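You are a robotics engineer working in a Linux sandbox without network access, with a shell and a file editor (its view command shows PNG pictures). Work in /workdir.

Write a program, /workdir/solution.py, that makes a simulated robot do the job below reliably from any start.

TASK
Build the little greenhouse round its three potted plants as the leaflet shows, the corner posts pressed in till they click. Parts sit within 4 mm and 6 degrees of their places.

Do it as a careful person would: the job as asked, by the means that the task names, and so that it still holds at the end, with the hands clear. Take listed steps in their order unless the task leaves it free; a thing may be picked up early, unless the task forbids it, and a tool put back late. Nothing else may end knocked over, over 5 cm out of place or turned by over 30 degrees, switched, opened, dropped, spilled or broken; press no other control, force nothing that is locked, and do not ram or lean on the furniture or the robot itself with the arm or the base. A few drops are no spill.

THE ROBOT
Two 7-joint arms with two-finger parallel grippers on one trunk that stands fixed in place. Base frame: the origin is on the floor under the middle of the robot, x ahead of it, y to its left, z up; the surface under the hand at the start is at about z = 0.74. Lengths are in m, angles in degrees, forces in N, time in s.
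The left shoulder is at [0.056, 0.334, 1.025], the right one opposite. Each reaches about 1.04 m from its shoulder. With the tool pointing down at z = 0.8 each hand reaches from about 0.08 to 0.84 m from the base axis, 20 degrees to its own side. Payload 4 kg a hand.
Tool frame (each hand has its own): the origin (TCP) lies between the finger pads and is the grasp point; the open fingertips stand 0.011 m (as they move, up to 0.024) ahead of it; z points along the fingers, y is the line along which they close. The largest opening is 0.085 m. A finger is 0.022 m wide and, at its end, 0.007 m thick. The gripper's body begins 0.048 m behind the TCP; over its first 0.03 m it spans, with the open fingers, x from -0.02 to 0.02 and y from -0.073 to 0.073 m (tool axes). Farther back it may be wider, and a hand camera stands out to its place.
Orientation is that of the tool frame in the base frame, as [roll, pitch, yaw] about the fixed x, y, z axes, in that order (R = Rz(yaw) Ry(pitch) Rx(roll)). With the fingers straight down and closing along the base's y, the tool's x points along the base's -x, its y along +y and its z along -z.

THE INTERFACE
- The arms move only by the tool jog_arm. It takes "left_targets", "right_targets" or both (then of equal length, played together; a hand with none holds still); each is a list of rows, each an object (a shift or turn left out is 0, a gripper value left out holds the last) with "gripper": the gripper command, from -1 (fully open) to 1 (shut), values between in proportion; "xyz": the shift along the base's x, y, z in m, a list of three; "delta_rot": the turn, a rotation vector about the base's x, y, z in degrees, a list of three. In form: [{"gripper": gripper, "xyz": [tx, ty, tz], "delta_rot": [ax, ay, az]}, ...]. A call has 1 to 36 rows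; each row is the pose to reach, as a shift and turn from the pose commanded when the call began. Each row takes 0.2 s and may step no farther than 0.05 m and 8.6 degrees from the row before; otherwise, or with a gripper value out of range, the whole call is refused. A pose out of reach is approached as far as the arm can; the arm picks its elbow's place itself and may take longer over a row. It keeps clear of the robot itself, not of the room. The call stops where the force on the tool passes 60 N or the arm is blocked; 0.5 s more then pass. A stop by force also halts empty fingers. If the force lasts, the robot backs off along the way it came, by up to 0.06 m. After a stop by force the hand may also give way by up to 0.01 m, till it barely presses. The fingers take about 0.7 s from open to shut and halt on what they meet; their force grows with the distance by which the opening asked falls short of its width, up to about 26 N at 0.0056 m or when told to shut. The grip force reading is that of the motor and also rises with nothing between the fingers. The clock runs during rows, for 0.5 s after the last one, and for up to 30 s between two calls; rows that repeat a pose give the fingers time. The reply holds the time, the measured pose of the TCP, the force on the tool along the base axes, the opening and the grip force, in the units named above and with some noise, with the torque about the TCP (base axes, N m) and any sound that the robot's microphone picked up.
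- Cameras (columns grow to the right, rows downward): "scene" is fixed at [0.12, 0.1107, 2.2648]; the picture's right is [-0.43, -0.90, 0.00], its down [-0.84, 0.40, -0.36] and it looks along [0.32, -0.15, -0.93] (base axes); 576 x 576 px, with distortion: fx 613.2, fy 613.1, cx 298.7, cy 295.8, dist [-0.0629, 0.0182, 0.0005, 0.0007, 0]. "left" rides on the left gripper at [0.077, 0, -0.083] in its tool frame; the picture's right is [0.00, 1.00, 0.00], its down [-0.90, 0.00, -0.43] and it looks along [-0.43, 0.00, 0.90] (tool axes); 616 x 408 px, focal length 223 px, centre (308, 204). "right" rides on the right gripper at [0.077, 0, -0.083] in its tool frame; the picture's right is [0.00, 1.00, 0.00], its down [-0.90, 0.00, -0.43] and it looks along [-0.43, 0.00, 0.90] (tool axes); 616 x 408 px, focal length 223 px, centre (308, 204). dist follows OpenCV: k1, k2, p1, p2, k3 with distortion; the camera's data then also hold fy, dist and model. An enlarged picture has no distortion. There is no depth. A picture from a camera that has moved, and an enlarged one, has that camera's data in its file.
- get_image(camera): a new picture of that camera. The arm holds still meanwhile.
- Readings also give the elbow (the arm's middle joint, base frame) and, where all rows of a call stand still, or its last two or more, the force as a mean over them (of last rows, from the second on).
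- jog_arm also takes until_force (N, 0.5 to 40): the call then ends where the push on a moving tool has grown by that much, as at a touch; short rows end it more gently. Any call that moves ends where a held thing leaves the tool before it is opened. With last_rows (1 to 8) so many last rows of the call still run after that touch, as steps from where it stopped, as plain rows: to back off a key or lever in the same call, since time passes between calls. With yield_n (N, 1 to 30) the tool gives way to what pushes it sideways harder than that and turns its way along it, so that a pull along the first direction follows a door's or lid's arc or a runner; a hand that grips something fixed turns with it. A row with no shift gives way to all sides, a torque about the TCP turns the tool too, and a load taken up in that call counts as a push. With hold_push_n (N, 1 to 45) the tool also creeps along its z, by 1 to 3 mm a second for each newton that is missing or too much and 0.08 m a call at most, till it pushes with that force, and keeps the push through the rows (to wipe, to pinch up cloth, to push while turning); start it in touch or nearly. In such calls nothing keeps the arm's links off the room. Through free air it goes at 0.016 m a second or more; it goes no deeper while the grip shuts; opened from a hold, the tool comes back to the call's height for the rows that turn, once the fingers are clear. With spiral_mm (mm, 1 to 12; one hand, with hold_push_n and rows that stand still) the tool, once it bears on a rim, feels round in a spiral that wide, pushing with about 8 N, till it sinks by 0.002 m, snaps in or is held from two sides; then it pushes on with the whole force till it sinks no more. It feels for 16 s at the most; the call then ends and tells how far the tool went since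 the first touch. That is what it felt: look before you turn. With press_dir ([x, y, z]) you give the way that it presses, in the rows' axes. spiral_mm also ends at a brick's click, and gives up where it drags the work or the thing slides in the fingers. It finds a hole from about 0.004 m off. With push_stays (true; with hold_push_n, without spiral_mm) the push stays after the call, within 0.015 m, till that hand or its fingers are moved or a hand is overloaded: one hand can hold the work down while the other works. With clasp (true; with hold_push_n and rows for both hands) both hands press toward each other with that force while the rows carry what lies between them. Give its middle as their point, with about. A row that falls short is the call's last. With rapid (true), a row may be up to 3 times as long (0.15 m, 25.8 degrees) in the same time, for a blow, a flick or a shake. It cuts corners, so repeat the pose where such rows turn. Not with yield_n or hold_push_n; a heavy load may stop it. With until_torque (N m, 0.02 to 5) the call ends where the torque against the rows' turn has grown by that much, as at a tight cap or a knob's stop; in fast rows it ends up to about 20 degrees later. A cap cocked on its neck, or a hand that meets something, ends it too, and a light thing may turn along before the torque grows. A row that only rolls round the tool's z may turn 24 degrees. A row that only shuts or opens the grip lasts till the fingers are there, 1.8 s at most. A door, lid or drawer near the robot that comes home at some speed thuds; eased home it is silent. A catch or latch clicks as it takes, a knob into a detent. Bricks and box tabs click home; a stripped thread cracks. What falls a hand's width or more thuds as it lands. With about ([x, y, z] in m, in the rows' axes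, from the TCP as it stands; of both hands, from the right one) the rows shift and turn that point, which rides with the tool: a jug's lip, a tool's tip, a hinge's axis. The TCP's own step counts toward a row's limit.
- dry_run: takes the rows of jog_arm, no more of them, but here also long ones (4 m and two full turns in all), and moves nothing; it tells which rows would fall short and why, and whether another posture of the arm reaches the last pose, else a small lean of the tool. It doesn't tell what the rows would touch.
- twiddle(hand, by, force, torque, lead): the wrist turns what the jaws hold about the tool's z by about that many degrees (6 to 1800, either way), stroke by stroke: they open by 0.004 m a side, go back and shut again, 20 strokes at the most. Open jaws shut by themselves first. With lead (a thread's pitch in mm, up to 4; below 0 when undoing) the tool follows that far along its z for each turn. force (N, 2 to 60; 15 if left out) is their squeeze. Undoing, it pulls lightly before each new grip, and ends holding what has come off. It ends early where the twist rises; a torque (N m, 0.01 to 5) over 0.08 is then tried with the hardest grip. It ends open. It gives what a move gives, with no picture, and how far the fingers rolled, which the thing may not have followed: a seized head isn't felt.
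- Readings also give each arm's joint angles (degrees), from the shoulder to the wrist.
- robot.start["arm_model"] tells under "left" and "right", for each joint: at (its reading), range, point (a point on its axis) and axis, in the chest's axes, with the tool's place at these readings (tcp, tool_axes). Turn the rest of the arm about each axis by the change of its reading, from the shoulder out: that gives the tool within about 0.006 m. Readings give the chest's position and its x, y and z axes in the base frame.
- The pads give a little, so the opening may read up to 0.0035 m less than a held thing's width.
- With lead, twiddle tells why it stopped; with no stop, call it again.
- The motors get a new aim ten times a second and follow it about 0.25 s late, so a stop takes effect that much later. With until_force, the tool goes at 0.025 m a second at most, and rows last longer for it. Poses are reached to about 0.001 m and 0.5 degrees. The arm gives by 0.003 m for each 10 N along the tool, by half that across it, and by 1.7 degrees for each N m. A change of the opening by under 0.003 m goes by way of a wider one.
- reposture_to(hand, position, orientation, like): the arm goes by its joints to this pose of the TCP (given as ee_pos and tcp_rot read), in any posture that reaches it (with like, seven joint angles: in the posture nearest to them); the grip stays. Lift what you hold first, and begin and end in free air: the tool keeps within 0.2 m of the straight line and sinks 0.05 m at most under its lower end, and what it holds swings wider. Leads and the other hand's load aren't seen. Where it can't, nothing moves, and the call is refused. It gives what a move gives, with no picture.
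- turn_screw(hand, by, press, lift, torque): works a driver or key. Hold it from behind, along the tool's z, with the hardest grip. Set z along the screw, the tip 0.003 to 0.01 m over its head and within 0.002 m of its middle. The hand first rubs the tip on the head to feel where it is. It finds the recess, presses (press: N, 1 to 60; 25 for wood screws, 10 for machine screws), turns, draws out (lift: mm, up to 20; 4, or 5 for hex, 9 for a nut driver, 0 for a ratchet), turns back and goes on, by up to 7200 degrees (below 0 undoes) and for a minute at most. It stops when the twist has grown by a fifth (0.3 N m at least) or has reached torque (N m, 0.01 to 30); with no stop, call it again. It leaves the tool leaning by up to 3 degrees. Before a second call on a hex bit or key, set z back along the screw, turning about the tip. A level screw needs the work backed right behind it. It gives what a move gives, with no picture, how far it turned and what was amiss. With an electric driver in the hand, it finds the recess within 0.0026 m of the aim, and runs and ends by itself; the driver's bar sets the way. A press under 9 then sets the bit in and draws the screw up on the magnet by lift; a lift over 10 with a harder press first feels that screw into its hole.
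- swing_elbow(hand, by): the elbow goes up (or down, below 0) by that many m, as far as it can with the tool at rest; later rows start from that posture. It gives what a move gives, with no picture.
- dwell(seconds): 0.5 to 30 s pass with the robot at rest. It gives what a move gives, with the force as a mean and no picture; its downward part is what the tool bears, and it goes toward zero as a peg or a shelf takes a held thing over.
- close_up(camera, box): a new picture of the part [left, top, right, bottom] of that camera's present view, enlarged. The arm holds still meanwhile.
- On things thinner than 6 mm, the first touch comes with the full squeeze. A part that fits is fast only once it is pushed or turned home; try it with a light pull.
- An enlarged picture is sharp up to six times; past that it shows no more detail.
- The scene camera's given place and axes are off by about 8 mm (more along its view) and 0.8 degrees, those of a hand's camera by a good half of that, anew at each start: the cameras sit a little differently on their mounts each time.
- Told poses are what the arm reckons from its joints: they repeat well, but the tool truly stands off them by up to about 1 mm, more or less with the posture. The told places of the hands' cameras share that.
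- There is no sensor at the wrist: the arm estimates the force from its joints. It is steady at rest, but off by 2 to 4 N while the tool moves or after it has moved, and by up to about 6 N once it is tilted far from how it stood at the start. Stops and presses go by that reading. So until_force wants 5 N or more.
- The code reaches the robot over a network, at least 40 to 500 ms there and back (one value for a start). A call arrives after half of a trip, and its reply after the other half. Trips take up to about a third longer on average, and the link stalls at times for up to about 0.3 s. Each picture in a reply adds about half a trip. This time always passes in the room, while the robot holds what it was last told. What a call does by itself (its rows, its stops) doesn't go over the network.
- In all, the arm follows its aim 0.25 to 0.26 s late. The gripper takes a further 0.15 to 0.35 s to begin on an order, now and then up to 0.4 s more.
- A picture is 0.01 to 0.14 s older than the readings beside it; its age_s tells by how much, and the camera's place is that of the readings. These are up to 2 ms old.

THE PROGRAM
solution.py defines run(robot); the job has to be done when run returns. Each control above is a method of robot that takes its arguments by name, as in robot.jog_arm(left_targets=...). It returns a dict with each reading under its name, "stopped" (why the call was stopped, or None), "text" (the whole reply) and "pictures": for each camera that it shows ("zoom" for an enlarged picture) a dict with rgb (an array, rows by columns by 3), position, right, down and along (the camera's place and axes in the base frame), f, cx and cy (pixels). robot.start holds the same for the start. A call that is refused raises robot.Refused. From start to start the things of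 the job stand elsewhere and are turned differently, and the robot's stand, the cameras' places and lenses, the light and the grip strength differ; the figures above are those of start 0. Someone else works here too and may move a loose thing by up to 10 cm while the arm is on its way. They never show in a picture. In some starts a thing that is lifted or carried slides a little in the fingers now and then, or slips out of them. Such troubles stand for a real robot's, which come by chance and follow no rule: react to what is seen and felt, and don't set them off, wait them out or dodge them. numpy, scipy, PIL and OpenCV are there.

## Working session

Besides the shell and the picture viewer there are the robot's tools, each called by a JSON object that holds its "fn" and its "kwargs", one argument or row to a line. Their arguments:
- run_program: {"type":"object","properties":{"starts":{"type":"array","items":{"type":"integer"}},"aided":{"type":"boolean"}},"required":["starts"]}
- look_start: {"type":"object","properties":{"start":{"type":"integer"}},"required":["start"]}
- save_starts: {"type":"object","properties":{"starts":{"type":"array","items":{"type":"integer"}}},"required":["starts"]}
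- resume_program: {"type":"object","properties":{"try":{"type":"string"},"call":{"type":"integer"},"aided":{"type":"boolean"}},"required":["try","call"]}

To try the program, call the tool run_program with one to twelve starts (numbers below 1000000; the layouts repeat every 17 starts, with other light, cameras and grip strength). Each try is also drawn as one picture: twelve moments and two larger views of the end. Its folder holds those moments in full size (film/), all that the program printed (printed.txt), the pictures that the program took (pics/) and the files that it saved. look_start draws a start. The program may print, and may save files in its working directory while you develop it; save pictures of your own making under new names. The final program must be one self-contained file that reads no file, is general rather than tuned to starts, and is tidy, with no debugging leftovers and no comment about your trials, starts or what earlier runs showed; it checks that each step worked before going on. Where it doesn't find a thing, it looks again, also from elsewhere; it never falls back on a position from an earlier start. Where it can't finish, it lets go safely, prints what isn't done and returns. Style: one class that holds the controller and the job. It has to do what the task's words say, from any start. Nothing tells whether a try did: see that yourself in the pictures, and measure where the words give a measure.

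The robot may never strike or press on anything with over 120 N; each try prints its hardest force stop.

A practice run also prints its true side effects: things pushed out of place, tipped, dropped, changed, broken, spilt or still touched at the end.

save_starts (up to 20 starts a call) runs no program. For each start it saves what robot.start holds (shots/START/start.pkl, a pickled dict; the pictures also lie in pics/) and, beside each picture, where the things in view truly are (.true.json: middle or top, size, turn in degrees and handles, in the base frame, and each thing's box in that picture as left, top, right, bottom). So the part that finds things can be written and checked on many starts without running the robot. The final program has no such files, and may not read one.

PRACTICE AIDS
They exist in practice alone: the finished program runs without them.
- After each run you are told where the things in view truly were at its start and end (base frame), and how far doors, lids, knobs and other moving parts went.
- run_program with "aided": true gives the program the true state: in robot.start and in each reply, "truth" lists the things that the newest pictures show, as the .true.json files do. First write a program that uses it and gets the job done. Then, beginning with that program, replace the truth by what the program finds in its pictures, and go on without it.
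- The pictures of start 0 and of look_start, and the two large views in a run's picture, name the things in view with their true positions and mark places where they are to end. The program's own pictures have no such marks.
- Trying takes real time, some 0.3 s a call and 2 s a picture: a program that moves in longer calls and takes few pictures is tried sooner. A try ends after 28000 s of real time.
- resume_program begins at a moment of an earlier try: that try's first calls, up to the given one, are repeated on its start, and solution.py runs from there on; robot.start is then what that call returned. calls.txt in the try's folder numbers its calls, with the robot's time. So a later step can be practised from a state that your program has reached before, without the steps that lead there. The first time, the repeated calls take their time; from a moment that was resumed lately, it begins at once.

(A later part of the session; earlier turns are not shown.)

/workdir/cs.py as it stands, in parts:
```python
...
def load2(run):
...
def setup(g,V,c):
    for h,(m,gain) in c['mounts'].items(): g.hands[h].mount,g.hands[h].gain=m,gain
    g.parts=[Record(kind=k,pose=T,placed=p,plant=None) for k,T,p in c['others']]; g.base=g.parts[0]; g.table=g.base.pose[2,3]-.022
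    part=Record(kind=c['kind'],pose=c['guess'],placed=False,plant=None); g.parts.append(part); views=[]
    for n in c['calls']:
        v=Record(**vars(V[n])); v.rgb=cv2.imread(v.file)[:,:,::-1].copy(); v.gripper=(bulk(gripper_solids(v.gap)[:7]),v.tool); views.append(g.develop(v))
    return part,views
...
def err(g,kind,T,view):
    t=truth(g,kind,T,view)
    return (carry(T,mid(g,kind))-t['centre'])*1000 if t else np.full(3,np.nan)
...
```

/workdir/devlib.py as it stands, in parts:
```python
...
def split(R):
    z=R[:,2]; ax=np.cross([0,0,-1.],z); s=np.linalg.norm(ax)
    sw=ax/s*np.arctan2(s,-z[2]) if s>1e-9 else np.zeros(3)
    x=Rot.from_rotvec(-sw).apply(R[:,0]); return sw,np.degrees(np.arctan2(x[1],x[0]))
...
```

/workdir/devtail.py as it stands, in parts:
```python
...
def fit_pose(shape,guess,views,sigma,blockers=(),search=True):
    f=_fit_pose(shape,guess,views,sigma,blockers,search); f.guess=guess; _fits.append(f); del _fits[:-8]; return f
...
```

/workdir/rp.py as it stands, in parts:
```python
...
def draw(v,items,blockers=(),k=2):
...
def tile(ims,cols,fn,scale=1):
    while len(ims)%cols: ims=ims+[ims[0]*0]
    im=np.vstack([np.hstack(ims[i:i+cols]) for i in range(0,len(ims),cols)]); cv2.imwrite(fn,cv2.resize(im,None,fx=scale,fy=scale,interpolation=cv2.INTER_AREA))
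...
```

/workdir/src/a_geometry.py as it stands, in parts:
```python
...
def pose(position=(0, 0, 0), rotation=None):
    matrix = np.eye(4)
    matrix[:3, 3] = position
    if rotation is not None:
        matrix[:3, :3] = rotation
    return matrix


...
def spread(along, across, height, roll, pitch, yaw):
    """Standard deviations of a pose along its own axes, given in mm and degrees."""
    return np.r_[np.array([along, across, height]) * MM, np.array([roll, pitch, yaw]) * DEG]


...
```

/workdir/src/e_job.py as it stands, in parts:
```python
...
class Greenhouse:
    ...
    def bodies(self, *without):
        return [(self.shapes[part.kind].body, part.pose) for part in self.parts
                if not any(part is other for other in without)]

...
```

```bash
cd /workdir && sed -i "s/x=x.replace(\"'heard: snap'\",'')/x=re.sub(r\"'stops so far: \\\\d+'\",'',x).replace(\"'heard: snap'\",'')/" rep.py && python3 rep.py 010_start6 010_start7 010_start8 010_start9 010_start10 | cut -c1-200
```

```text
== 010_start10 real time 1511
#400 t=694 ridge cap: left cost 40.0 lean 0 yaw 102>-90 from [416.6 252.4 746.8]
 #404 t=706.9 jog_arm ['left hand out of reach, approached as far as the arm can: row 6 (row 6: joint 6 at its end (1 is at the shoulder); short by 0.017 m and 9.0 degrees)']
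#404 t=707 SETBACK the left arm was stopped on its way
#434 t=739 SETBACK no hand can take it to its place
#464 t=773 SETBACK no hand can take it to its place
#495 t=810 SETBACK no hand can take it to its place
#525 t=841 SETBACK no hand can take it to its place
   repostures 5
== 010_start6 real time 2062
#86 t=142 potted white ghost plant: left cost 0.3 lean 12 yaw 0>-60 from [455.7 4.4 738.1]
 take #93 n1 q 0.00 step [0. 0. 0. 0. 0. 0.] err [-52.6 33.7 -0.9] yaw 0.0 tilt 0.6/0
#93 t=150 SETBACK it is not where it was expected
#289 t=410 left wall pane: left cost 1.6 lean 12 yaw 88>0 from [579.8 460.1 747.2]
 aim #302 n1 q 0.65 step [ -0. 0.1 -10.2 -0. -0. -0.1] err [-2.4 -0.3 6. ] yaw 0.0 tilt 0.1/6 qs [35, 55, 65, 45, 55, 35]
 aim #305 n1 q 0.50 step [ 0. -0. -0. -0. -0. -0.1] err [-1.7 -0.9 5.7] yaw -0.0 tilt 0.5/6 qs [50, 50, 45, 20, 20, 30]
 rest [ -0.8 0.3 100.2] F [-1.3, -0.2, 2.2]
 aim #310 n1 q 0.70 step [-0. -0. -0. -0. 0. 0.] err [-1.9 0.1 5.4] yaw -0.0 tilt 0.2/6 qs [70, 55, 55, 10, 15, 30]
 rest [ -0.7 -0.1 100.1] F [-0.9, 0.3, 1.7]
#313 t=444 SETBACK it did not go into its seat
#348 t=483 left wall pane: left cost 1.5 lean 12 yaw 87>0 from [580.7 464.9 749.4]
 aim #366 n1 q 0.85 step [ 0.1 -0.4 -9.2 0.1 -0. -0.1] err [-0.5 -0.8 -8.6] yaw -0.4 tilt 0.4/0 qs [70, 75, 85, 30, 15, 20]
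 aim #369 n1 q 0.90 step [-0. -0.2 0.3 0. 0. 0.1] err [-0.2 -1.4 -9.1] yaw 0.2 tilt 0.4/0 qs [90, 70, 80, 55, 15, 15]
 rest [ 0.7 -0.5 -8.2] F [-0.3, 0.7, 1.5]
#402 t=578 near wall pane: left cost 0.9 lean 12 yaw 88>-90 from [627.2 388.3 747.7]
 take #406 n1 q 0.74 step [-4.8 -1.3 -1.1 0.8 -0.7 -0.3] err [-0.6 -6.3 -1.9] yaw -0.5 tilt 0.9/0
 take #410 n1 q 0.95 step [-0.2 -0.2 -0.1 0.1 -0.1 0.3] err [-0.4 -6.5 -1.9] yaw -0.2 tilt 1.0/0
 take #410 n2 q 0.83 step [-0.1 0.2 0.1 0. 0.1 -0.1] err [-0.5 -6.6 -1.8] yaw -0.2 tilt 0.9/0
 aim #417 n1 q 0.91 step [ 0. -0. 0.5 0.1 -0. 0.1] err [-0.6 5.2 -1.5] yaw -0.5 tilt 0.1/1 qs [91, 67, 67, 67, 35, 38]
 aim #420 n1 q 0.95 step [-0. -0. 0.1 0. 0. 0.1] err [-1. 5. -1.3] yaw 0.1 tilt 0.1/1 qs [95, 67, 67, 67, 32, 31]
 rest [ 0.7 2.6 93.1] F [0.8, 2.7, 1.0]
 aim #425 n1 q 0.95 step [-0. 0. -0. 0. 0. 0.] err [-0.4 5.2 -1.6] yaw -0.3 tilt 0.2/1 qs [95, 67, 67, 67, 32, 50]
 aim #428 n1 q 0.93 step [ 0. 0. 0. 0. -0. -0.] err [-1. 5.3 -1.7] yaw 0.2 tilt 0.2/1 qs [93, 68, 67, 67, 32, 38]
 rest [ 1.1 1.6 97.7] F [0.8, 1.5, 1.3]
#431 t=618 SETBACK it did not go into its seat
#467 t=660 near wall pane: left cost 0.9 lean 12 yaw 88>-90 from [628.6 386.3 747.7]
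 aim #483 n1 q 0.88 step [-0. 0. -5.4 -0. 0. -0. ] err [-1.1 1.2 3.7] yaw 0.0 tilt 0.3/2 qs [65, 88, 66, 66, 66, 79]
 aim #486 n1 q 0.95 step [ 0. -0.1 0.4 -0.1 -0. -0. ] err [-0.6 2. 3.7] yaw 0.0 tilt 0.3/2 qs [95, 66, 66, 66, 71, 20]
 rest [ 1. 0.7 93.9] F [1.6, 0.0, -1.7]
 aim #491 n1 q 0.95 step [ 0. -0. 0.8 -0.1 -0. 0. ] err [-0.3 1.2 4.7] yaw -0.4 tilt 0.2/2 qs [95, 88, 66, 66, 75, 36]
 aim #494 n1 q 0.95 step [ 0. 0. 0.2 -0. -0. 0. ] err [-0.9 1.7 4.2] yaw 0.1 tilt 0.2/2 qs [95, 66, 66, 66, 78, 40]
 rest [ 0.4 2. 94. ] F [0.8, 1.0, -0.1]
#497 t=710 SETBACK it did not go into its seat
#582 t=834 far roof pane: right cost 0.9 lean 0 yaw 0>0 from [ 560. -205.8 755. ]
 aim #595 n1 q 0.36 step [ 0.1 -0.1 0.4 2.3 -0.2 -0.1] err [-1.1 -0.4 -1.3] yaw 3.6 tilt 26.2/22 qs [36, 32, 29, 24, 25, 29]
 aim #598 n1 q 0.37 step [0. 0. 0. 0. 0. 0.] err [-0.3 -0.9 -1.1] yaw 4.1 tilt 24.3/20 qs [34, 36, 34, 25, 27, 37]
#598 t=855 SETBACK it has shifted in the fingers
#657 t=927 near roof pane: left cost 3.5 lean 30 yaw -32>-27 from [512.5 392.8 756.3]
 aim #671 n1 q 0.40 step [ 0.5 0.4 -0.9 -1.5 0.1 0.1] err [-0.1 -0.7 0.4] yaw -3.2 tilt 25.4/23 qs [38, 40, 30, 24, 19, 14]
 aim #674 n1 q 0.52 step [ 0.1 10.1 -22.6 -0.3 -0. -0. ] err [ 0.1 -0.5 -24.6] yaw -2.6 tilt 24.6/22 qs [40, 34, 34, 36, 20, 52]
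 aim #677 n1 q 0.28 step [0. 0. 0. 0. 0. 0.] err [ 0.2 -1.2 -24.5] yaw -3.1 tilt 23.9/21 qs [16, 16, 17, 16, 17, 28]
#677 t=952 SETBACK it has shifted in the fingers
 #698 t=981.5 jog_arm ['the right upper arm leant on something, up to 48 N', 'hardest press of base, trunk or arm so far: 46 N', 'stops so far: 1', 'stopped in row 6 (right hand): the arm was blocked 
#698 t=982 SETBACK the right arm was stopped on its way
 #699 t=982.9 jog_arm ['hardest press of base, trunk or arm so far: 46 N', 'stops so far: 1']
 #700 t=983.6 jog_arm ['hardest press of base, trunk or arm so far: 46 N', 'stops so far: 1']
 #702 t=984.4 jog_arm ['hardest press of base, trunk or arm so far: 46 N', 'stops so far: 1']
 #704 t=987.4 jog_arm ['hardest press of base, trunk or arm so far: 46 N', 'stops so far: 1']
 #705 t=988.2 jog_arm ['hardest press of base, trunk or arm so far: 46 N', 'stops so far: 1']
 #707 t=989.8 jog_arm ['hardest press of base, trunk or arm so far: 46 N', 'stops so far: 1']
 #709 t=991.6 jog_arm ['hardest press of base, trunk or arm so far: 46 N', 'stops so far: 1']
 #710 t=992.3 jog_arm ['hardest press of base, trunk or arm so far: 46 N', 'stops so far: 1']
 #712 t=993.1 jog_arm ['hardest press of base, trunk or arm so far: 46 N', 'stops so far: 1']
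 #714 t=995.1 jog_arm ['hardest press of base, trunk or arm so far: 46 N', 'stops so far: 1']
 #715 t=996.6 jog_arm ['hardest press of base, trunk or arm so far: 46 N', 'stops so far: 1']
 #717 t=997.4 jog_arm ['hardest press of base, trunk or arm so far: 46 N', 'stops so far: 1']
 #719 t=999.2 jog_arm ['hardest press of base, trunk or arm so far: 46 N', 'stops so far: 1']
 #720 t=1006.1 reposture_to ['hardest press of base, trunk or arm so far: 46 N', 'stops so far: 1']
 #721 t=1007.6 jog_arm ['hardest press of base, trunk or arm so far: 46 N', 'stops so far: 1']
 #722 t=1008.4 jog_arm ['hardest press of base, trunk or arm so far: 46 N', 'stops so far: 1']
 #724 t=1009.2 jog_arm ['hardest press of base, trunk or arm so far: 46 N', 'stops so far: 1']
 #726 t=1011.9 jog_arm ['hardest press of base, trunk or arm so far: 46 N', 'stops so far: 1']
 #727 t=1012.6 jog_arm ['hardest press of base, trunk or arm so far: 46 N', 'stops so far: 1']
 #729 t=1014.2 jog_arm ['hardest press of base, trunk or arm so far: 46 N', 'stops so far: 1']
#730 t=1014 near roof pane: right cost 4.0 lean 37 yaw 31>26 from [502.1 392.8 756.8]
 #731 t=1019.9 jog_arm ['hardest press of base, trunk or arm so far: 46 N', 'stops so far: 1']
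 #732 t=1023.6 jog_arm ['hardest press of base, trunk or arm so far: 46 N', 'stops so far: 1']
 #733 t=1024.3 jog_arm ['hardest press of base, trunk or arm so far: 46 N', 'stops so far: 1']
 #735 t=1025.7 jog_arm ['hardest press of base, trunk or arm so far: 46 N', 'stops so far: 1']
 #736 t=1028.9 jog_arm ['hardest press of base, trunk or arm so far: 46 N', 'stops so far: 1']
 #737 t=1029.6 jog_arm ['hardest press of base, trunk or arm so far: 46 N', 'stops so far: 1']
 #739 t=1030.5 jog_arm ['hardest press of base, trunk or arm so far: 46 N', 'stops so far: 1']
 #740 t=1031.7 jog_arm ['hardest press of base, trunk or arm so far: 46 N', 'stops so far: 1']
 #741 t=1033.4 jog_arm ['hardest press of base, trunk or arm so far: 46 N', 'stops so far: 1']
 #742 t=1037.2 jog_arm ['hardest press of base, trunk or arm so far: 46 N', 'stops so far: 1']
 #743 t=1037.9 jog_arm ['hardest press of base, trunk or arm so far: 46 N', 'stops so far: 1']
 aim #744 n1 q 0.58 step [-1.1 1.9 -4.3 -0.2 2.2 -1.1] err [-1.5 -0.4 -4.7] yaw 0.0 tilt 24.2/24 qs [44, 58, 50, 36, 16, 19]
 #745 t=1038.9 jog_arm ['hardest press of base, trunk or arm so far: 46 N', 'stops so far: 1']
 #746 t=1039.7 jog_arm ['hardest press of base, trunk or arm so far: 46 N', 'stops so far: 1']
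 aim #747 n1 q 0.84 step [-0.3 -0.3 0.7 1.9 -0.6 -0.7] err [-1.4 -0.7 -3.4] yaw -0.6 tilt 21.9/23 qs [84, 81, 62, 52, 48, 32]
 #748 t=1040.7 jog_arm ['hardest press of base, trunk or arm so far: 46 N', 'stops so far: 1']
 #749 t=1041.4 jog_arm ['hardest press of base, trunk or arm so far: 46 N', 'stops so far: 1']
 #751 t=1042.4 jog_arm ['hardest press of base, trunk or arm so far: 46 N', 'stops so far: 1']
 #752 t=1045.4 jog_arm ['hardest press of base, trunk or arm so far: 46 N', 'stops so far: 1', "stopped in row 12 (right hand): the force on the tool changed by as much as was asked; the commanded pos
 #753 t=1046.8 jog_arm ['hardest press of base, trunk or arm so far: 46 N', 'stops so far: 1']
 #754 t=1048.3 jog_arm ['hardest press of base, trunk or arm so far: 46 N', 'stops so far: 1']
 #755 t=1049.2 jog_arm ['hardest press of base, trunk or arm so far: 46 N', 'stops so far: 1']
 #756 t=1050.0 jog_arm ['hardest press of base, trunk or arm so far: 46 N', 'stops so far: 1']
#757 t=1050 ridge cap: left cost 1.4 lean 12 yaw 88>-90 from [449.6 395. 763.2]
 #758 t=1053.8 jog_arm ['hardest press of base, trunk or arm so far: 46 N', 'stops so far: 1']
 #759 t=1054.6 jog_arm ['hardest press of base, trunk or arm so far: 46 N', 'stops so far: 1']
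 #761 t=1056.0 jog_arm ['hardest press of base, trunk or arm so far: 46 N', 'stops so far: 1']
 #762 t=1059.1 jog_arm ['hardest press of base, trunk or arm so far: 46 N', 'stops so far: 1']
 #763 t=1059.8 jog_arm ['hardest press of base, trunk or arm so far: 46 N', 'stops so far: 1']
 #765 t=1060.7 jog_arm ['hardest press of base, trunk or arm so far: 46 N', 'stops so far: 1']
 #766 t=1062.3 jog_arm ['hardest press of base, trunk or arm so far: 46 N', 'stops so far: 1']
 #767 t=1064.0 jog_arm ['hardest press of base, trunk or arm so far: 46 N', 'stops so far: 1']
 #768 t=1067.9 jog_arm ['hardest press of base, trunk or arm so far: 46 N', 'stops so far: 1']
 #769 t=1074.7 jog_arm ['hardest press of base, trunk or arm so far: 46 N', 'stops so far: 1']
 #770 t=1076.4 jog_arm ['hardest press of base, trunk or arm so far: 46 N', 'stops so far: 1']
 #771 t=1077.1 jog_arm ['hardest press of base, trunk or arm so far: 46 N', 'stops so far: 1']
 #773 t=1078.1 jog_arm ['hardest press of base, trunk or arm so far: 46 N', 'stops so far: 1']
 #774 t=1078.8 jog_arm ['hardest press of base, trunk or arm so far: 46 N', 'stops so far: 1']
 #776 t=1080.5 jog_arm ['hardest press of base, trunk or arm so far: 46 N', 'stops so far: 1']
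 #777 t=1083.6 jog_arm ['hardest press of base, trunk or arm so far: 46 N', 'stops so far: 1', "stopped in row 13 (left hand): the force on the tool changed by as much as was asked; the commanded pose
 #778 t=1085.0 jog_arm ['hardest press of base, trunk or arm so far: 46 N', 'stops so far: 1']
 #779 t=1086.7 jog_arm ['hardest press of base, trunk or arm so far: 46 N', 'stops so far: 1']
 #780 t=1087.5 jog_arm ['hardest press of base, trunk or arm so far: 46 N', 'stops so far: 1']
 #781 t=1088.2 jog_arm ['hardest press of base, trunk or arm so far: 46 N', 'stops so far: 1']
 #783 t=1092.2 jog_arm ['hardest press of base, trunk or arm so far: 46 N', 'stops so far: 1']
 #784 t=1093.7 jog_arm ['hardest press of base, trunk or arm so far: 46 N', 'stops so far: 1']
   repostures 4
== 010_start7 real time 1402
#133 t=210 far right post: left cost 1.8 lean 30 yaw -1>0 from [733.1 191.5 765.9]
 inspect #156 n1 q 0.45 step [-0.4 -0.5 -0.8 -0.2 -0. -0.1] err [-0.3 0.2 -1. ] yaw 0.1 tilt 0.2/0
#225 t=330 right wall pane: left cost 3.0 lean 22 yaw -90>0 from [578.3 350.3 747.9]
 rest [ 0.4 -0.3 -2.4] F [-1.3, -1.1, -0.3]
#251 t=376 left wall pane: left cost 1.6 lean 12 yaw -90>0 from [580. 211.1 746.9]
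 take #258 n1 q 0.30 step [0. 0. 0. 0. 0. 0.] err [-0.1 0.6 -1.8] yaw 0.4 tilt 1.4/1
#258 t=386 SETBACK it is not where it was expected
#289 t=416 left wall pane: left cost 1.6 lean 12 yaw -90>0 from [580.9 210.4 747.8]
 take #296 n1 q 0.31 step [0. 0. 0. 0. 0. 0.] err [ 0.5 0.5 -1. ] yaw 0.3 tilt 2.1/1
#296 t=431 SETBACK it is not where it was expected
#327 t=464 left wall pane: left cost 1.6 lean 12 yaw 90>0 from [580.4 209.9 749. ]
 rest [ 0.6 -0.1 -2.1] F [-2.0, -1.4, 1.9]
#377 t=560 near wall pane: left cost 0.9 lean 12 yaw -90>-90 from [681.2 280.7 748.8]
 take #384 n1 q 0.39 step [ 0.1 0.1 -0. -0.2 0.1 -0.3] err [ 1.2 0.5 -0. ] yaw 0.1 tilt 2.3/1
 aim #390 n1 q 0.58 step [-0. -0.2 -9.9 -0. 0. 0. ] err [ 0.4 0.4 -10.8] yaw -0.5 tilt 0.5/0 qs [44, 57, 58, 52, 48, 39]
 aim #393 n1 q 0.61 step [-0. -0.1 0. -0. 0. 0.1] err [ 0.3 0.8 -10.6] yaw 0.1 tilt 0.5/1 qs [61, 61, 53, 42, 18, 33]
 rest [ -0.4 0.2 -10.2] F [-4.4, 0.0, -0.1]
#449 t=670 near roof pane: left cost 3.2 lean 37 yaw -27>-26 from [ 567.5 -252.2 754.9]
 inspect #472 n1 q 0.75 step [ 0.6 0.9 -0.5 -3.4 0.1 0. ] err [-0.6 0.7 -0.9] yaw 0.2 tilt 27.4/25
   repostures 4
== 010_start8 real time 1360
#84 t=145 potted white ghost plant: left cost 0.3 lean 12 yaw 0>-60 from [505.6 -27.1 740.2]
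 aim #98 n1 q 0.92 step [ -0.6 -0. -14.1 0.2 -0.4 0. ] err [-0.9 0.2 -0.5] yaw 0.0 tilt 0.5/0 qs [52, 62, 77, 92, 92, 82]
#108 t=183 potted golden sedum: right cost 0.4 lean 12 yaw -30>-60 from [ 525.5 -233.1 748.4]
 aim #122 n1 q 0.91 step [ -0.5 -0. -12.9 0.2 -0. -0. ] err [-0.2 -0. -1.4] yaw 0.0 tilt 0.3/1 qs [64, 89, 91, 91, 91, 57]
#132 t=218 far right post: left cost 4.9 lean 37 yaw -1>0 from [782.6 190.3 766.2]
 take #140 n1 q 0.44 step [ 0.7 0.4 -0.1 0.1 0. -1.1] err [ 0. -0.4 2.2] yaw -1.0 tilt 0.2/0
 aim #146 n1 q 0.77 step [ 1.3 -0.1 -3.8 0.1 -0.4 -0. ] err [-0.2 -0.1 -2. ] yaw 0.1 tilt 0.5/0 qs [60, 77, 77, 50, 36, 52]
#179 t=291 near right post: left cost 0.6 lean 22 yaw 0>0 from [782.9 250.4 766.7]
 take #186 n1 q 0.35 step [-0. 0.3 -1. 0.1 0. 0.4] err [-0. -0.6 1.1] yaw 0.2 tilt 0.0/0
#202 t=324 near left post: left cost 0.6 lean 22 yaw 1>0 from [782.6 310.5 767.7]
 take #205 n1 q 0.71 step [ 0.2 -1.2 0.7 -0.2 0.3 -0.5] err [-0.3 -0.8 3.6] yaw 0.2 tilt 0.2/0
#299 t=489 near wall pane: left cost 1.1 lean 12 yaw -90>-90 from [730.6 280.4 748.8]
 aim #312 n1 q 0.95 step [ -0.1 0. -24.7 -0. -0. -0.1] err [ -0.6 -0.3 -24.9] yaw 0.3 tilt 0.2/0 qs [81, 88, 65, 88, 92, 95]
 aim #315 n1 q 0.92 step [ 0. -0. 0.3 0. -0. -0. ] err [ -0.4 0.3 -24.7] yaw -0.2 tilt 0.3/0 qs [92, 62, 54, 61, 53, 55]
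 rest [ -0.1 0.1 -23.9] F [-0.8, -0.1, 0.8]
#324 t=531 roof frame: right cost 4.0 lean 22 yaw 90>90 from [ 735. -305. 749.1]
#329 t=542 SETBACK the fingers met something on their way to it
#361 t=578 roof frame: right cost 2.2 lean 30 yaw 90>90 from [ 709.7 -288. 749.5]
 aim #374 n1 q 0.88 step [ 0.9 -0.2 -3.6 -0.2 -2.4 -0.2] err [0.1 0.3 0.8] yaw -0.3 tilt 2.2/2 qs [88, 87, 86, 87, 41, 26]
   repostures 3
== 010_start9 real time 1472
#156 t=280 far left post: left cost 0.2 lean 12 yaw -2>0 from [731.5 310.3 765. ]
 aim #169 n1 q 0.68 step [ 1. -0. 2.3 -0.1 -0.8 -0. ] err [1. 0. 3.4] yaw -0.2 tilt 0.8/1 qs [57, 68, 47, 49, 53, 56]
 aim #172 n1 q 0.67 step [ 0.3 0.1 0.8 -0. -0.3 0. ] err [0.7 0.3 4.2] yaw 0.3 tilt 0.3/1 qs [60, 63, 67, 45, 39, 41]
 rest [ 0.6 -0.1 4.3] F [-3.3, 0.5, 2.0] heard: snap
#179 t=313 near right post: left cost 0.2 lean 12 yaw -1>0 from [728.9 190.7 765.3]
 aim #192 n1 q 0.64 step [-0.6 -0. -3.6 0. 0.6 0. ] err [ 0.6 -0.5 -2.8] yaw 0.1 tilt 0.6/0 qs [43, 64, 48, 49, 38, 44]
#202 t=346 near left post: left cost 0.2 lean 12 yaw -1>0 from [730.2 250.3 765.5]
 aim #215 n1 q 0.59 step [ 0.7 0.4 2.5 0.3 -0.7 -0. ] err [ 0.6 -0.4 4.2] yaw -0.2 tilt 0.4/0 qs [59, 57, 48, 49, 37, 36]
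 aim #218 n1 q 0.62 step [-1.2 0.1 -5.5 0. 1.6 0. ] err [ 0.8 0.1 -1.2] yaw 0.3 tilt 1.3/0 qs [43, 62, 54, 44, 34, 46]
#228 t=382 right wall pane: left cost 3.0 lean 22 yaw 89>0 from [578.4 353.2 748.8]
 take #235 n1 q 0.42 step [ 0. -0. 0. 0. 0. 0.] err [-1.3 -0. 0.2] yaw -0.1 tilt 0.5/1
 aim #241 n1 q 0.49 step [-0. -0. -0.1 0. -0. -0.1] err [-0.1 0.1 -0.3] yaw 0.2 tilt 0.2/1 qs [49, 45, 49, 45, 35, 5]
 aim #244 n1 q 0.63 step [ -0. -0.4 -14.4 0.1 0. 0.1] err [ -0. -0.2 -14.9] yaw 0.1 tilt 0.2/0 qs [49, 45, 49, 63, 29, 5]
 aim #247 n1 q 0.63 step [ 0. -0.1 0.1 0. 0. 0. ] err [ 0.3 -0.4 -15.1] yaw 0.1 tilt 0.2/0 qs [60, 63, 60, 35, 15, 0]
 rest [ 0.6 -0.9 -14.8] F [-2.2, 1.2, 0.3]
#255 t=431 left wall pane: left cost 1.6 lean 12 yaw 89>0 from [575.6 213.6 748.5]
 take #262 n1 q 0.42 step [-0.3 -0. 0. 0. -0.2 -0. ] err [-1.4 -0.1 -0.1] yaw -0.1 tilt 0.5/1
#304 t=525 near wall pane: left cost 0.9 lean 12 yaw 89>-90 from [678.2 281.4 748.2]
 aim #319 n1 q 0.79 step [ 0. -0.3 -9.7 0. 0. -0.1] err [ -0.1 -0.7 -10.5] yaw -0.2 tilt 0.1/0 qs [65, 58, 79, 75, 68, 38]
 aim #322 n1 q 0.88 step [ 0. -0.1 0.2 -0. 0. 0. ] err [ -0.6 -0.4 -10.4] yaw -0.2 tilt 0.1/0 qs [83, 88, 76, 58, 32, 36]
 rest [ 0.5 0.1 84.1] F [-0.1, 2.5, 0.8]
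 aim #327 n1 q 0.88 step [ 0. -0.1 0.1 -0. 0. 0. ] err [ -0.7 -0.9 -10.7] yaw 0.3 tilt 0.6/1 qs [88, 66, 75, 58, 43, 39]
 rest [ -1. -0.3 -10.6] F [-1.5, -0.2, 1.2]
#385 t=672 near roof pane: left cost 4.9 lean 37 yaw 18>0 from [461.4 44.5 739.5]
 aim #399 n1 q 0.32 step [0. 0. 0. 0. 0. 0.] err [ 0.1 -0.4 -0.1] yaw -4.1 tilt 24.0/24 qs [32, 26, 21, 21, 15, 11]
#399 t=698 SETBACK it has shifted in the fingers
   repostures 4
```

```bash
cd /workdir && python3 rep.py 010_start0 010_start11 010_start13 010_start16 | cut -c1-200
```

```text
== 010_start0 real time 1225
#160 t=250 far left post: left cost 0.2 lean 12 yaw -0>0 from [777.4 377.9 766.5]
 aim #176 n1 q 0.43 step [ 0.4 0.1 1.1 0. -0.2 0. ] err [0.7 0. 1. ] yaw 0.1 tilt 0.4/1 qs [43, 42, 38, 28, 37, 37]
 rest [0.1 0. 2.1] F [-1.9, 0.4, 1.1] heard: snap
#183 t=278 near right post: left cost 0.6 lean 22 yaw 2>0 from [777.7 257.4 768.1]
 rest [0.2 0.3 2.2] F [-1.2, 0.2, 0.2] heard: snap
#206 t=308 near left post: left cost 0.2 lean 12 yaw 0>0 from [776.9 317.6 768.9]
 take #213 n1 q 0.41 step [ 0.5 0.6 0.8 0.1 -0.5 0.1] err [0.2 0.1 3. ] yaw 0.5 tilt 0.4/0
 aim #219 n1 q 0.60 step [-0.6 0.1 -4.3 -0.1 0.6 0. ] err [ 0.4 -0.1 -3.1] yaw 0.5 tilt 0.6/0 qs [43, 60, 56, 41, 23, 52]
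#253 t=377 left wall pane: left cost 1.6 lean 12 yaw 90>0 from [623.1 356.4 749.2]
 aim #266 n1 q 0.70 step [ -0. 0.5 -14.2 -0.1 -0. 0.2] err [ -0.1 0. -15.3] yaw 0.5 tilt 0.2/1 qs [55, 50, 50, 70, 45, 10]
 aim #269 n1 q 0.75 step [ 0. 0.2 -0.1 0. -0. 0.1] err [ -0.9 0.9 -15. ] yaw 0.0 tilt 0.3/0 qs [70, 65, 75, 40, 25, 5]
 rest [ 0.6 0.6 -15. ] F [0.1, -0.2, 1.0]
#372 t=560 near roof pane: right cost 3.7 lean 45 yaw 6>0 from [551.4 321.9 755.5]
 aim #385 n1 q 0.73 step [-0.3 2.8 -6.4 1.8 0.6 -0.7] err [-0.1 0.1 -5.1] yaw 0.6 tilt 22.3/24 qs [56, 73, 56, 41, 40, 40]
 aim #388 n1 q 0.65 step [-0. 0.1 -0.2 0.1 0.1 -0. ] err [-0.2 0.1 -5.3] yaw 1.0 tilt 24.0/25 qs [65, 65, 37, 53, 27, 29]
 rest [ 0.2 1. -6.2] F [-1.5, 1.9, 6.7]
   repostures 3
== 010_start11 real time 1406
#159 t=242 far left post: left cost 0.2 lean 12 yaw -0>-0 from [682.4 349.2 765.5]
 aim #172 n1 q 0.61 step [-0.7 0.1 -3.7 0.1 0.7 -0. ] err [-0.3 0.9 -2.7] yaw -0.2 tilt 0.9/0 qs [48, 61, 39, 40, 55, 48]
#185 t=272 near right post: left cost 0.2 lean 12 yaw 0>-0 from [682.5 408.7 767.7]
 aim #198 n1 q 0.67 step [-0.8 0.3 -3.6 0.2 0.7 0. ] err [ 0.6 0.6 -3.4] yaw -0.1 tilt 0.7/0 qs [46, 67, 51, 43, 49, 45]
 aim #204 n1 q 0.62 step [ 0.4 -0.1 -25.6 -0.1 0.1 -0. ] err [ 1. 0.8 -26.7] yaw -0.1 tilt 0.4/0 qs [44, 47, 46, 49, 59, 62]
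 rest [ 0.7 0.2 -26.2] F [0.6, 1.1, 5.7] heard: snap
#214 t=306 near left post: left cost 0.2 lean 12 yaw -0>-0 from [682.8 468.8 767.1]
 aim #227 n1 q 0.65 step [-0.7 -0. -4. -0.2 0.5 0. ] err [ 0.5 1. -2.7] yaw -0.2 tilt 0.6/0 qs [47, 65, 45, 46, 47, 54]
 rest [-0. 0.3 -2.8] F [0.9, 1.7, -0.1] heard: snap
#237 t=335 right wall pane: left cost 1.6 lean 12 yaw 90>-0 from [529. 449.1 747.4]
 aim #253 n1 q 0.85 step [ 0. 0.1 -4.9 0. -0. -0.2] err [ 0.1 1.4 -7.8] yaw 0.5 tilt 0.2/0 qs [72, 85, 74, 64, 52, 71]
 aim #256 n1 q 0.88 step [ 0. -0.1 0. -0. -0. 0. ] err [ 0.2 1.6 -7.2] yaw -0.1 tilt 0.4/1 qs [88, 72, 75, 59, 47, 47]
 rest [ 0.2 0. -7.4] F [0.7, -0.3, 1.9]
#264 t=376 left wall pane: left cost 1.6 lean 12 yaw 90>-0 from [528.9 309.6 749. ]
 rest [ 0.3 0.2 -2.6] F [0.1, 1.0, 1.7]
#288 t=414 far wall pane: left cost 0.9 lean 12 yaw 90>90 from [579.5 378.4 748.5]
 take #291 n1 q 0.67 step [-3.5 -1.1 -0.8 0.4 -0.5 -0.1] err [ 0.1 -5.2 -0.8] yaw -0.2 tilt 0.6/0
 take #295 n1 q 0.95 step [-0.1 0.2 -0.1 -0.1 -0. 0. ] err [-0.2 -5.3 -0.9] yaw -0.2 tilt 0.7/0
 take #295 n2 q 0.83 step [-0.3 -0. -0.7 0. 0.1 0. ] err [-0.2 -5.5 -1.6] yaw -0.2 tilt 0.7/0
 aim #301 n1 q 0.89 step [ 0. 0.1 0.3 -0. -0. -0.1] err [-0.1 -5.2 -1.9] yaw -0.2 tilt 0.2/0 qs [89, 67, 66, 66, 66, 65]
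 aim #304 n1 q 0.93 step [ 0. 0.1 0. -0. -0. -0.1] err [ 0.5 -5.2 -1.4] yaw -0.3 tilt 0.3/0 qs [93, 67, 66, 66, 66, 65]
 rest [ 1. 0.6 91.1] F [3.1, -0.4, 0.1]
 aim #309 n1 q 0.86 step [ 0. 0. 1.2 -0. -0. 0. ] err [ 0.3 -5.2 -0.9] yaw 0.3 tilt 0.5/1 qs [86, 67, 66, 66, 66, 65]
 aim #312 n1 q 0.89 step [ 0. 0. 0.1 -0. -0. -0. ] err [ 0.1 -5.4 -0.7] yaw 0.3 tilt 0.1/1 qs [89, 88, 66, 66, 66, 65]
 rest [ 0. -0.6 91.3] F [1.0, -1.0, 0.2]
#315 t=450 SETBACK it did not go into its seat
#475 t=686 ridge cap: left cost 1.4 lean 12 yaw 90>-90 from [399.5 380.2 762.7]
 aim #492 n1 q 0.76 step [ 2. -0.1 -8.1 0. -1.9 0.2] err [-0.4 -1.5 -8.5] yaw 0.1 tilt 2.0/0 qs [45, 74, 76, 40, 33, 38]
 aim #495 n1 q 0.80 step [-0.1 -0. 0.3 -0. 0.1 0.1] err [-0. -0.8 -7.9] yaw 0.2 tilt 0.4/2 qs [80, 64, 58, 64, 60, 67]
 rest [ 0. -0.6 -8. ] F [-0.9, 1.0, 7.1]
   repostures 5
== 010_start13 real time 1990
#277 t=476 far wall pane: left cost 0.9 lean 12 yaw 90>-90 from [578.9 330.3 748.4]
 #288 t=495.1 jog_arm ['heard: thud', 'stopped in row 14 (left hand): the held thing left the tool; the commanded pose is now the measured one']
#288 t=495 SETBACK the left arm was stopped on its way
#320 t=532 far wall pane: left cost 2.3 lean 30 yaw 67>-90 from [592.6 281.4 746. ]
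 take #325 n1 q 0.61 step [ 0.2 1.3 0.2 -0.4 0.1 -1.1] err [ 7.1 -2.3 -2.3] yaw -1.7 tilt 0.8/13
 take #329 n1 q 0.93 step [ 0.2 -1.3 0. 0.5 0.1 0.8] err [ 8.8 -2.7 -2.3] yaw -0.8 tilt 1.4/13
 take #329 n2 q 0.51 step [-0.1 0.6 0.2 -0.3 -0.1 0.3] err [ 8. -2.6 -2.1] yaw -0.5 tilt 1.1/13
 rest [ 0.3 0.2 95.1] F [1.6, 4.0, 3.2]
 rest [ 1.2 -0. 94.2] F [1.2, 2.1, -0.5]
#347 t=590 SETBACK it did not go into its seat
#382 t=636 far wall pane: left cost 0.7 lean 12 yaw 68>-90 from [589.8 290.3 748.7]
 rest [-0.1 0.6 91.2] F [0.0, 4.4, 0.2]
 rest [ 0.3 0.7 91.9] F [2.3, 4.4, 0.7]
#406 t=683 SETBACK it did not go into its seat
#469 t=804 near wall pane: left cost 0.9 lean 12 yaw -89>90 from [638.7 328. 748.3]
 aim #484 n1 q 0.65 step [ -0. 0.1 -20.3 -0. 0. 0.1] err [0.1 3.1 5.4] yaw 0.2 tilt 0.1/0 qs [39, 29, 42, 62, 65, 65]
 rest [ 0.3 1.2 98.4] F [0.8, 5.6, 2.1]
 aim #489 n1 q 0.95 step [ -0. 0.1 -15.7 -0. 0. -0. ] err [-0.3 3.4 -9.7] yaw -0.4 tilt 0.1/0 qs [65, 65, 65, 95, 65, 94]
 aim #492 n1 q 0.95 step [-0. 0. -0.1 -0. 0. -0. ] err [-0.9 3.5 -9.5] yaw 0.1 tilt 0.2/0 qs [95, 65, 65, 87, 64, 95]
 rest [ 0.6 1.1 82.8] F [0.5, 5.0, 0.3]
#495 t=847 SETBACK it did not go into its seat
#531 t=901 near wall pane: left cost 0.9 lean 12 yaw -89>90 from [637.4 329. 748.6]
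 rest [0.1 0.5 3.1] F [2.2, 1.6, -0.3]
#557 t=956 roof frame: right cost 0.9 lean 12 yaw 90>90 from [ 635.8 -255.4 749.2]
 site q 0.49 [-0.1 0.4 -0.1 0. 0. 0. ] gap 13.6
#628 t=1072 ridge cap: right cost 1.3 lean 12 yaw -62>90 from [402. 106.3 749.5]
 take #632 n1 q 0.95 step [-1.5 1.2 0.3 -0.2 -0.3 -0.5] err [-0.7 2.2 -1.9] yaw -0.2 tilt 1.3/0
 take #636 n1 q 0.92 step [ 0.4 1. -0.3 -0.1 -0.2 -0. ] err [ 0.4 2.4 -2.2] yaw -0.2 tilt 1.5/1
 take #636 n2 q 0.86 step [-0.2 -0.5 -0.3 -0. -0.4 -0.1] err [-0.2 2.3 -2.6] yaw -0.3 tilt 1.8/1
 aim #642 n1 q 0.75 step [ 1. -0.1 -4.6 0. -1.2 0.1] err [-0.4 0.8 -6.9] yaw -0.2 tilt 1.0/2 qs [60, 75, 56, 53, 12, 7]
 aim #645 n1 q 0.70 step [-0. -0. 0.4 0. 0.1 0.1] err [ 0.1 0.5 -6.5] yaw 0.3 tilt 0.0/3 qs [70, 53, 50, 41, 10, 14]
 rest [ 0.6 0.1 -3.2] F [-0.1, -2.3, 3.9]
   repostures 6
== 010_start16 real time 1323
#225 t=344 right wall pane: left cost 1.6 lean 12 yaw 90>-0 from [630.2 448.9 747.6]
 rest [ 1. 0.3 -2.4] F [-0.6, 0.5, 1.7]
#325 t=523 roof frame: right cost 7.8 lean 37 yaw 86>90 from [ 773.6 -234.1 749.4]
 #328 t=532.2 jog_arm ['right hand out of reach, approached as far as the arm can: row 7 (row 7: joint 4 at its end (1 is at the shoulder); short by 0.009 m and 1.0 degrees)']
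#328 t=532 SETBACK the right arm was stopped on its way
 #330 t=536.1 jog_arm ['right hand out of reach, approached as far as the arm can: row 3 (row 3: joint 4 at its end (1 is at the shoulder); short by 0.017 m and 0.0 degrees)']
#360 t=567 roof frame: right cost 7.6 lean 37 yaw 86>90 from [ 773.4 -234. 749.3]
 #363 t=580.1 jog_arm ['right hand out of reach, approached as far as the arm can: row 7 (row 7: joint 4 at its end (1 is at the shoulder); short by 0.008 m and 1.0 degrees)']
#363 t=580 SETBACK the right arm was stopped on its way
 #364 t=582.1 jog_arm ['right hand out of reach, approached as far as the arm can: row 3 (row 3: joint 4 at its end (1 is at the shoulder); short by 0.017 m and 0.0 degrees)']
#394 t=611 roof frame: right cost 7.8 lean 37 yaw 86>90 from [ 773.7 -234.2 749.2]
 #397 t=625.7 jog_arm ['right hand out of reach, approached as far as the arm can: row 7 (row 7: joint 4 at its end (1 is at the shoulder); short by 0.009 m and 1.0 degrees)']
#397 t=626 SETBACK the right arm was stopped on its way
 #398 t=627.7 jog_arm ['right hand out of reach, approached as far as the arm can: row 3 (row 3: joint 4 at its end (1 is at the shoulder); short by 0.017 m and 0.0 degrees)']
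#429 t=664 roof frame: right cost 7.8 lean 37 yaw 86>90 from [ 773.5 -233.9 749.5]
 #432 t=678.1 jog_arm ['right hand out of reach, approached as far as the arm can: row 7 (row 7: joint 4 at its end (1 is at the shoulder); short by 0.009 m and 1.0 degrees)']
#432 t=678 SETBACK the right arm was stopped on its way
 #433 t=680.1 jog_arm ['right hand out of reach, approached as far as the arm can: row 3 (row 3: joint 4 at its end (1 is at the shoulder); short by 0.017 m and 0.0 degrees)']
#463 t=708 roof frame: right cost 7.6 lean 37 yaw 86>90 from [ 773.5 -233.9 749.2]
 #466 t=721.8 jog_arm ['right hand out of reach, approached as far as the arm can: row 7 (row 7: joint 4 at its end (1 is at the shoulder); short by 0.008 m and 1.0 degrees)']
#466 t=722 SETBACK the right arm was stopped on its way
 #467 t=723.8 jog_arm ['right hand out of reach, approached as far as the arm can: row 3 (row 3: joint 4 at its end (1 is at the shoulder); short by 0.017 m and 0.0 degrees)']
   repostures 8
```

```bash
cd /workdir && sed -i "s/x=re.sub(r\"'stops so far: /x=re.sub(r\"'hardest press[^']*'|'stops so far: /" rep.py && cat > t13.py <<'EOF'
from cs import *
# full views with the fitted model: run:call ...
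ims=[]
for a in sys.argv[1:]:
    run,n=a.split(':'); g,V,C,log=load2('010_start'+run if len(run)<3 else run); c=[c for c in C if c['calls'][-1]==int(n)][0]; part,views=setup(g,V,c); v=views[-1]
    e=err(g,part.kind,part.pose,v); T=pose(-np.nan_to_num(e)/1000)@part.pose; print(a,e,round(v.focal))
    ims.append(draw(v,[(g.shapes[part.kind],T)],k=1.25*1.0))
tile(ims,2,'v/a.png')
EOF
python3 t13.py 12:274 6:406 11:291 1:228
```

```text
12:274 [-1.37   0.824  0.451] 494
6:406 [-2.37  -0.855 -0.776] 320
11:291 [-1.32  -1.251 -0.023] 308
1:228 [-0.212 -0.118  0.69 ] 541
```

View /workdir/v/a.png

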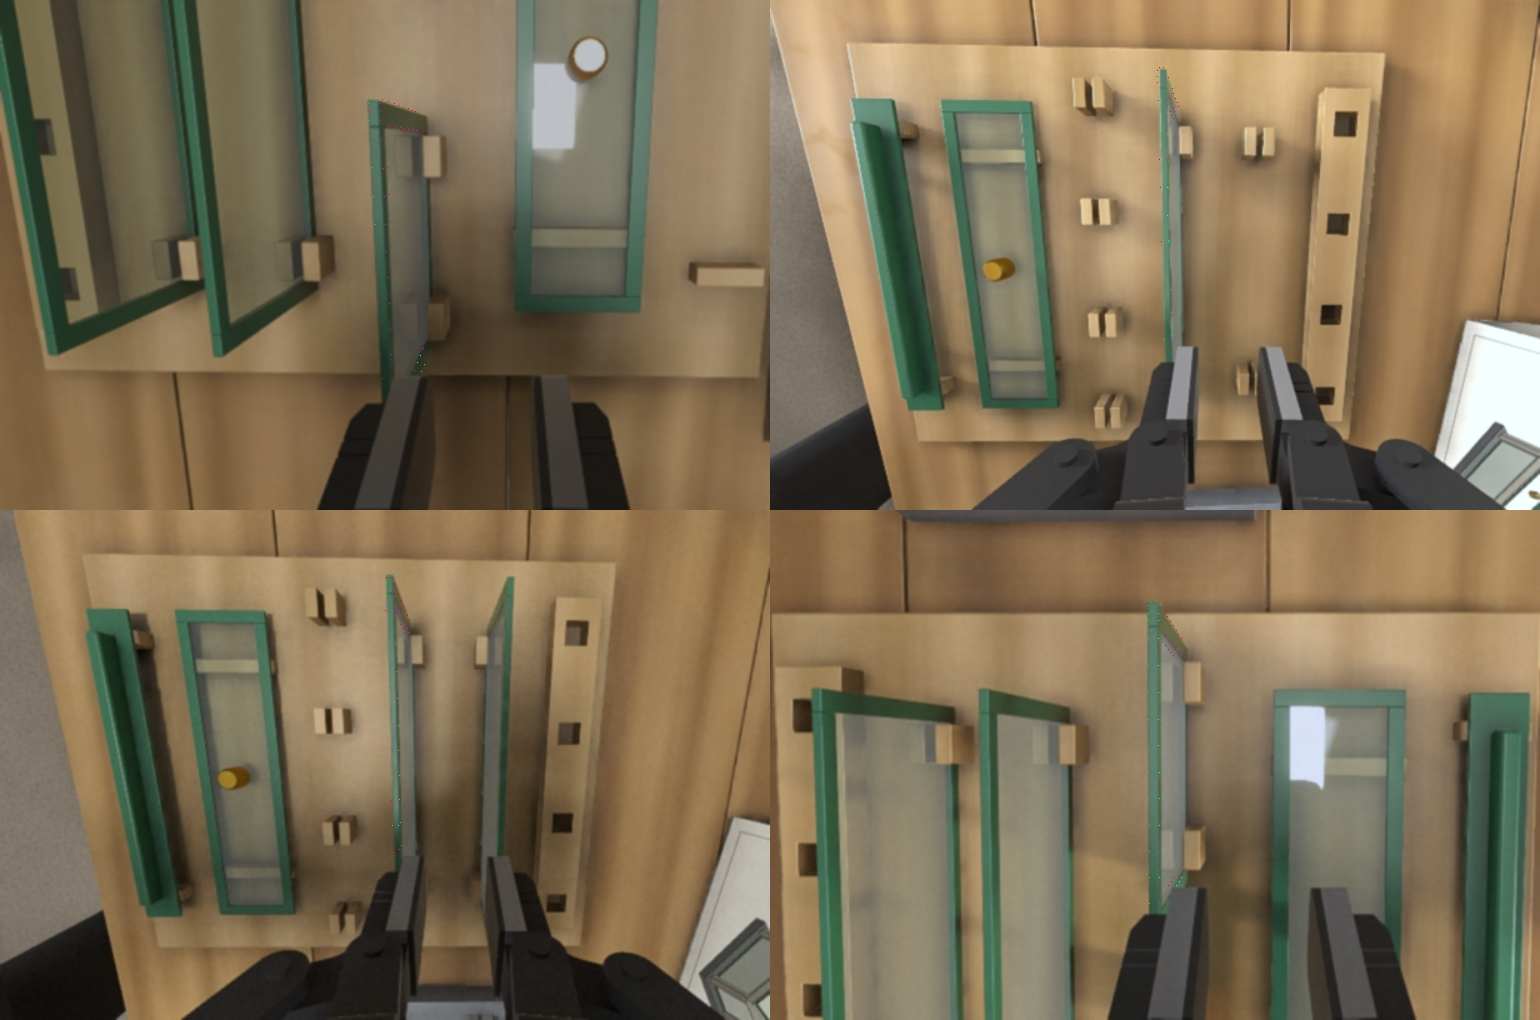

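```bash
cd /workdir && cat > t14.py <<'EOF'
from cs import *
# zoomed views with the model refitted near the truth: run:call ...
ims=[]
for a in sys.argv[2:]:
    run,n=a.split(':'); g,V,C,log=load2('010_start'+run if len(run)<3 else run); c=[c for c in C if c['calls'][-1]==int(n)][0]; part,views=setup(g,V,c); v=views[-1]
    e=err(g,part.kind,part.pose,v); T=pose(-np.nan_to_num(e)/1000)@part.pose; sh=g.shapes[part.kind]
    f=fit_pose(sh,T,[v],spread(.7,.7,.7,1,1,1),g.bodies(part)); print(a,e,round(v.focal),round(f.quality,2),err(g,part.kind,f.pose,v))
    k=int(sys.argv[1]); im=draw(v,[(sh,f.pose)],g.bodies(part),k=k); px=f.matches[0].pixels; m=np.clip((px.min(0)+px.max(0))/2*k,(200,400),(616*k-200,408*k-400)).astype(int)
    ims.append(im[m[1]-400:m[1]+400,m[0]-200:m[0]+200])
tile(ims,len(ims),'v/a.png')
EOF
python3 t14.py 3 12:274 1:228 2:210 11:204
```

```text
12:274 [-1.37   0.824  0.451] 494 0.49 [0.333 0.243 0.001]
1:228 [-0.212 -0.118  0.69 ] 541 0.65 [ 0.177  0.03  -0.016]
2:210 [-0.289  0.711  2.581] 433 0.6 [-0.348  0.728  0.209]
11:204 [ 0.6    0.948 -1.084] 466 0.45 [ 0.281  0.822 -0.067]
```

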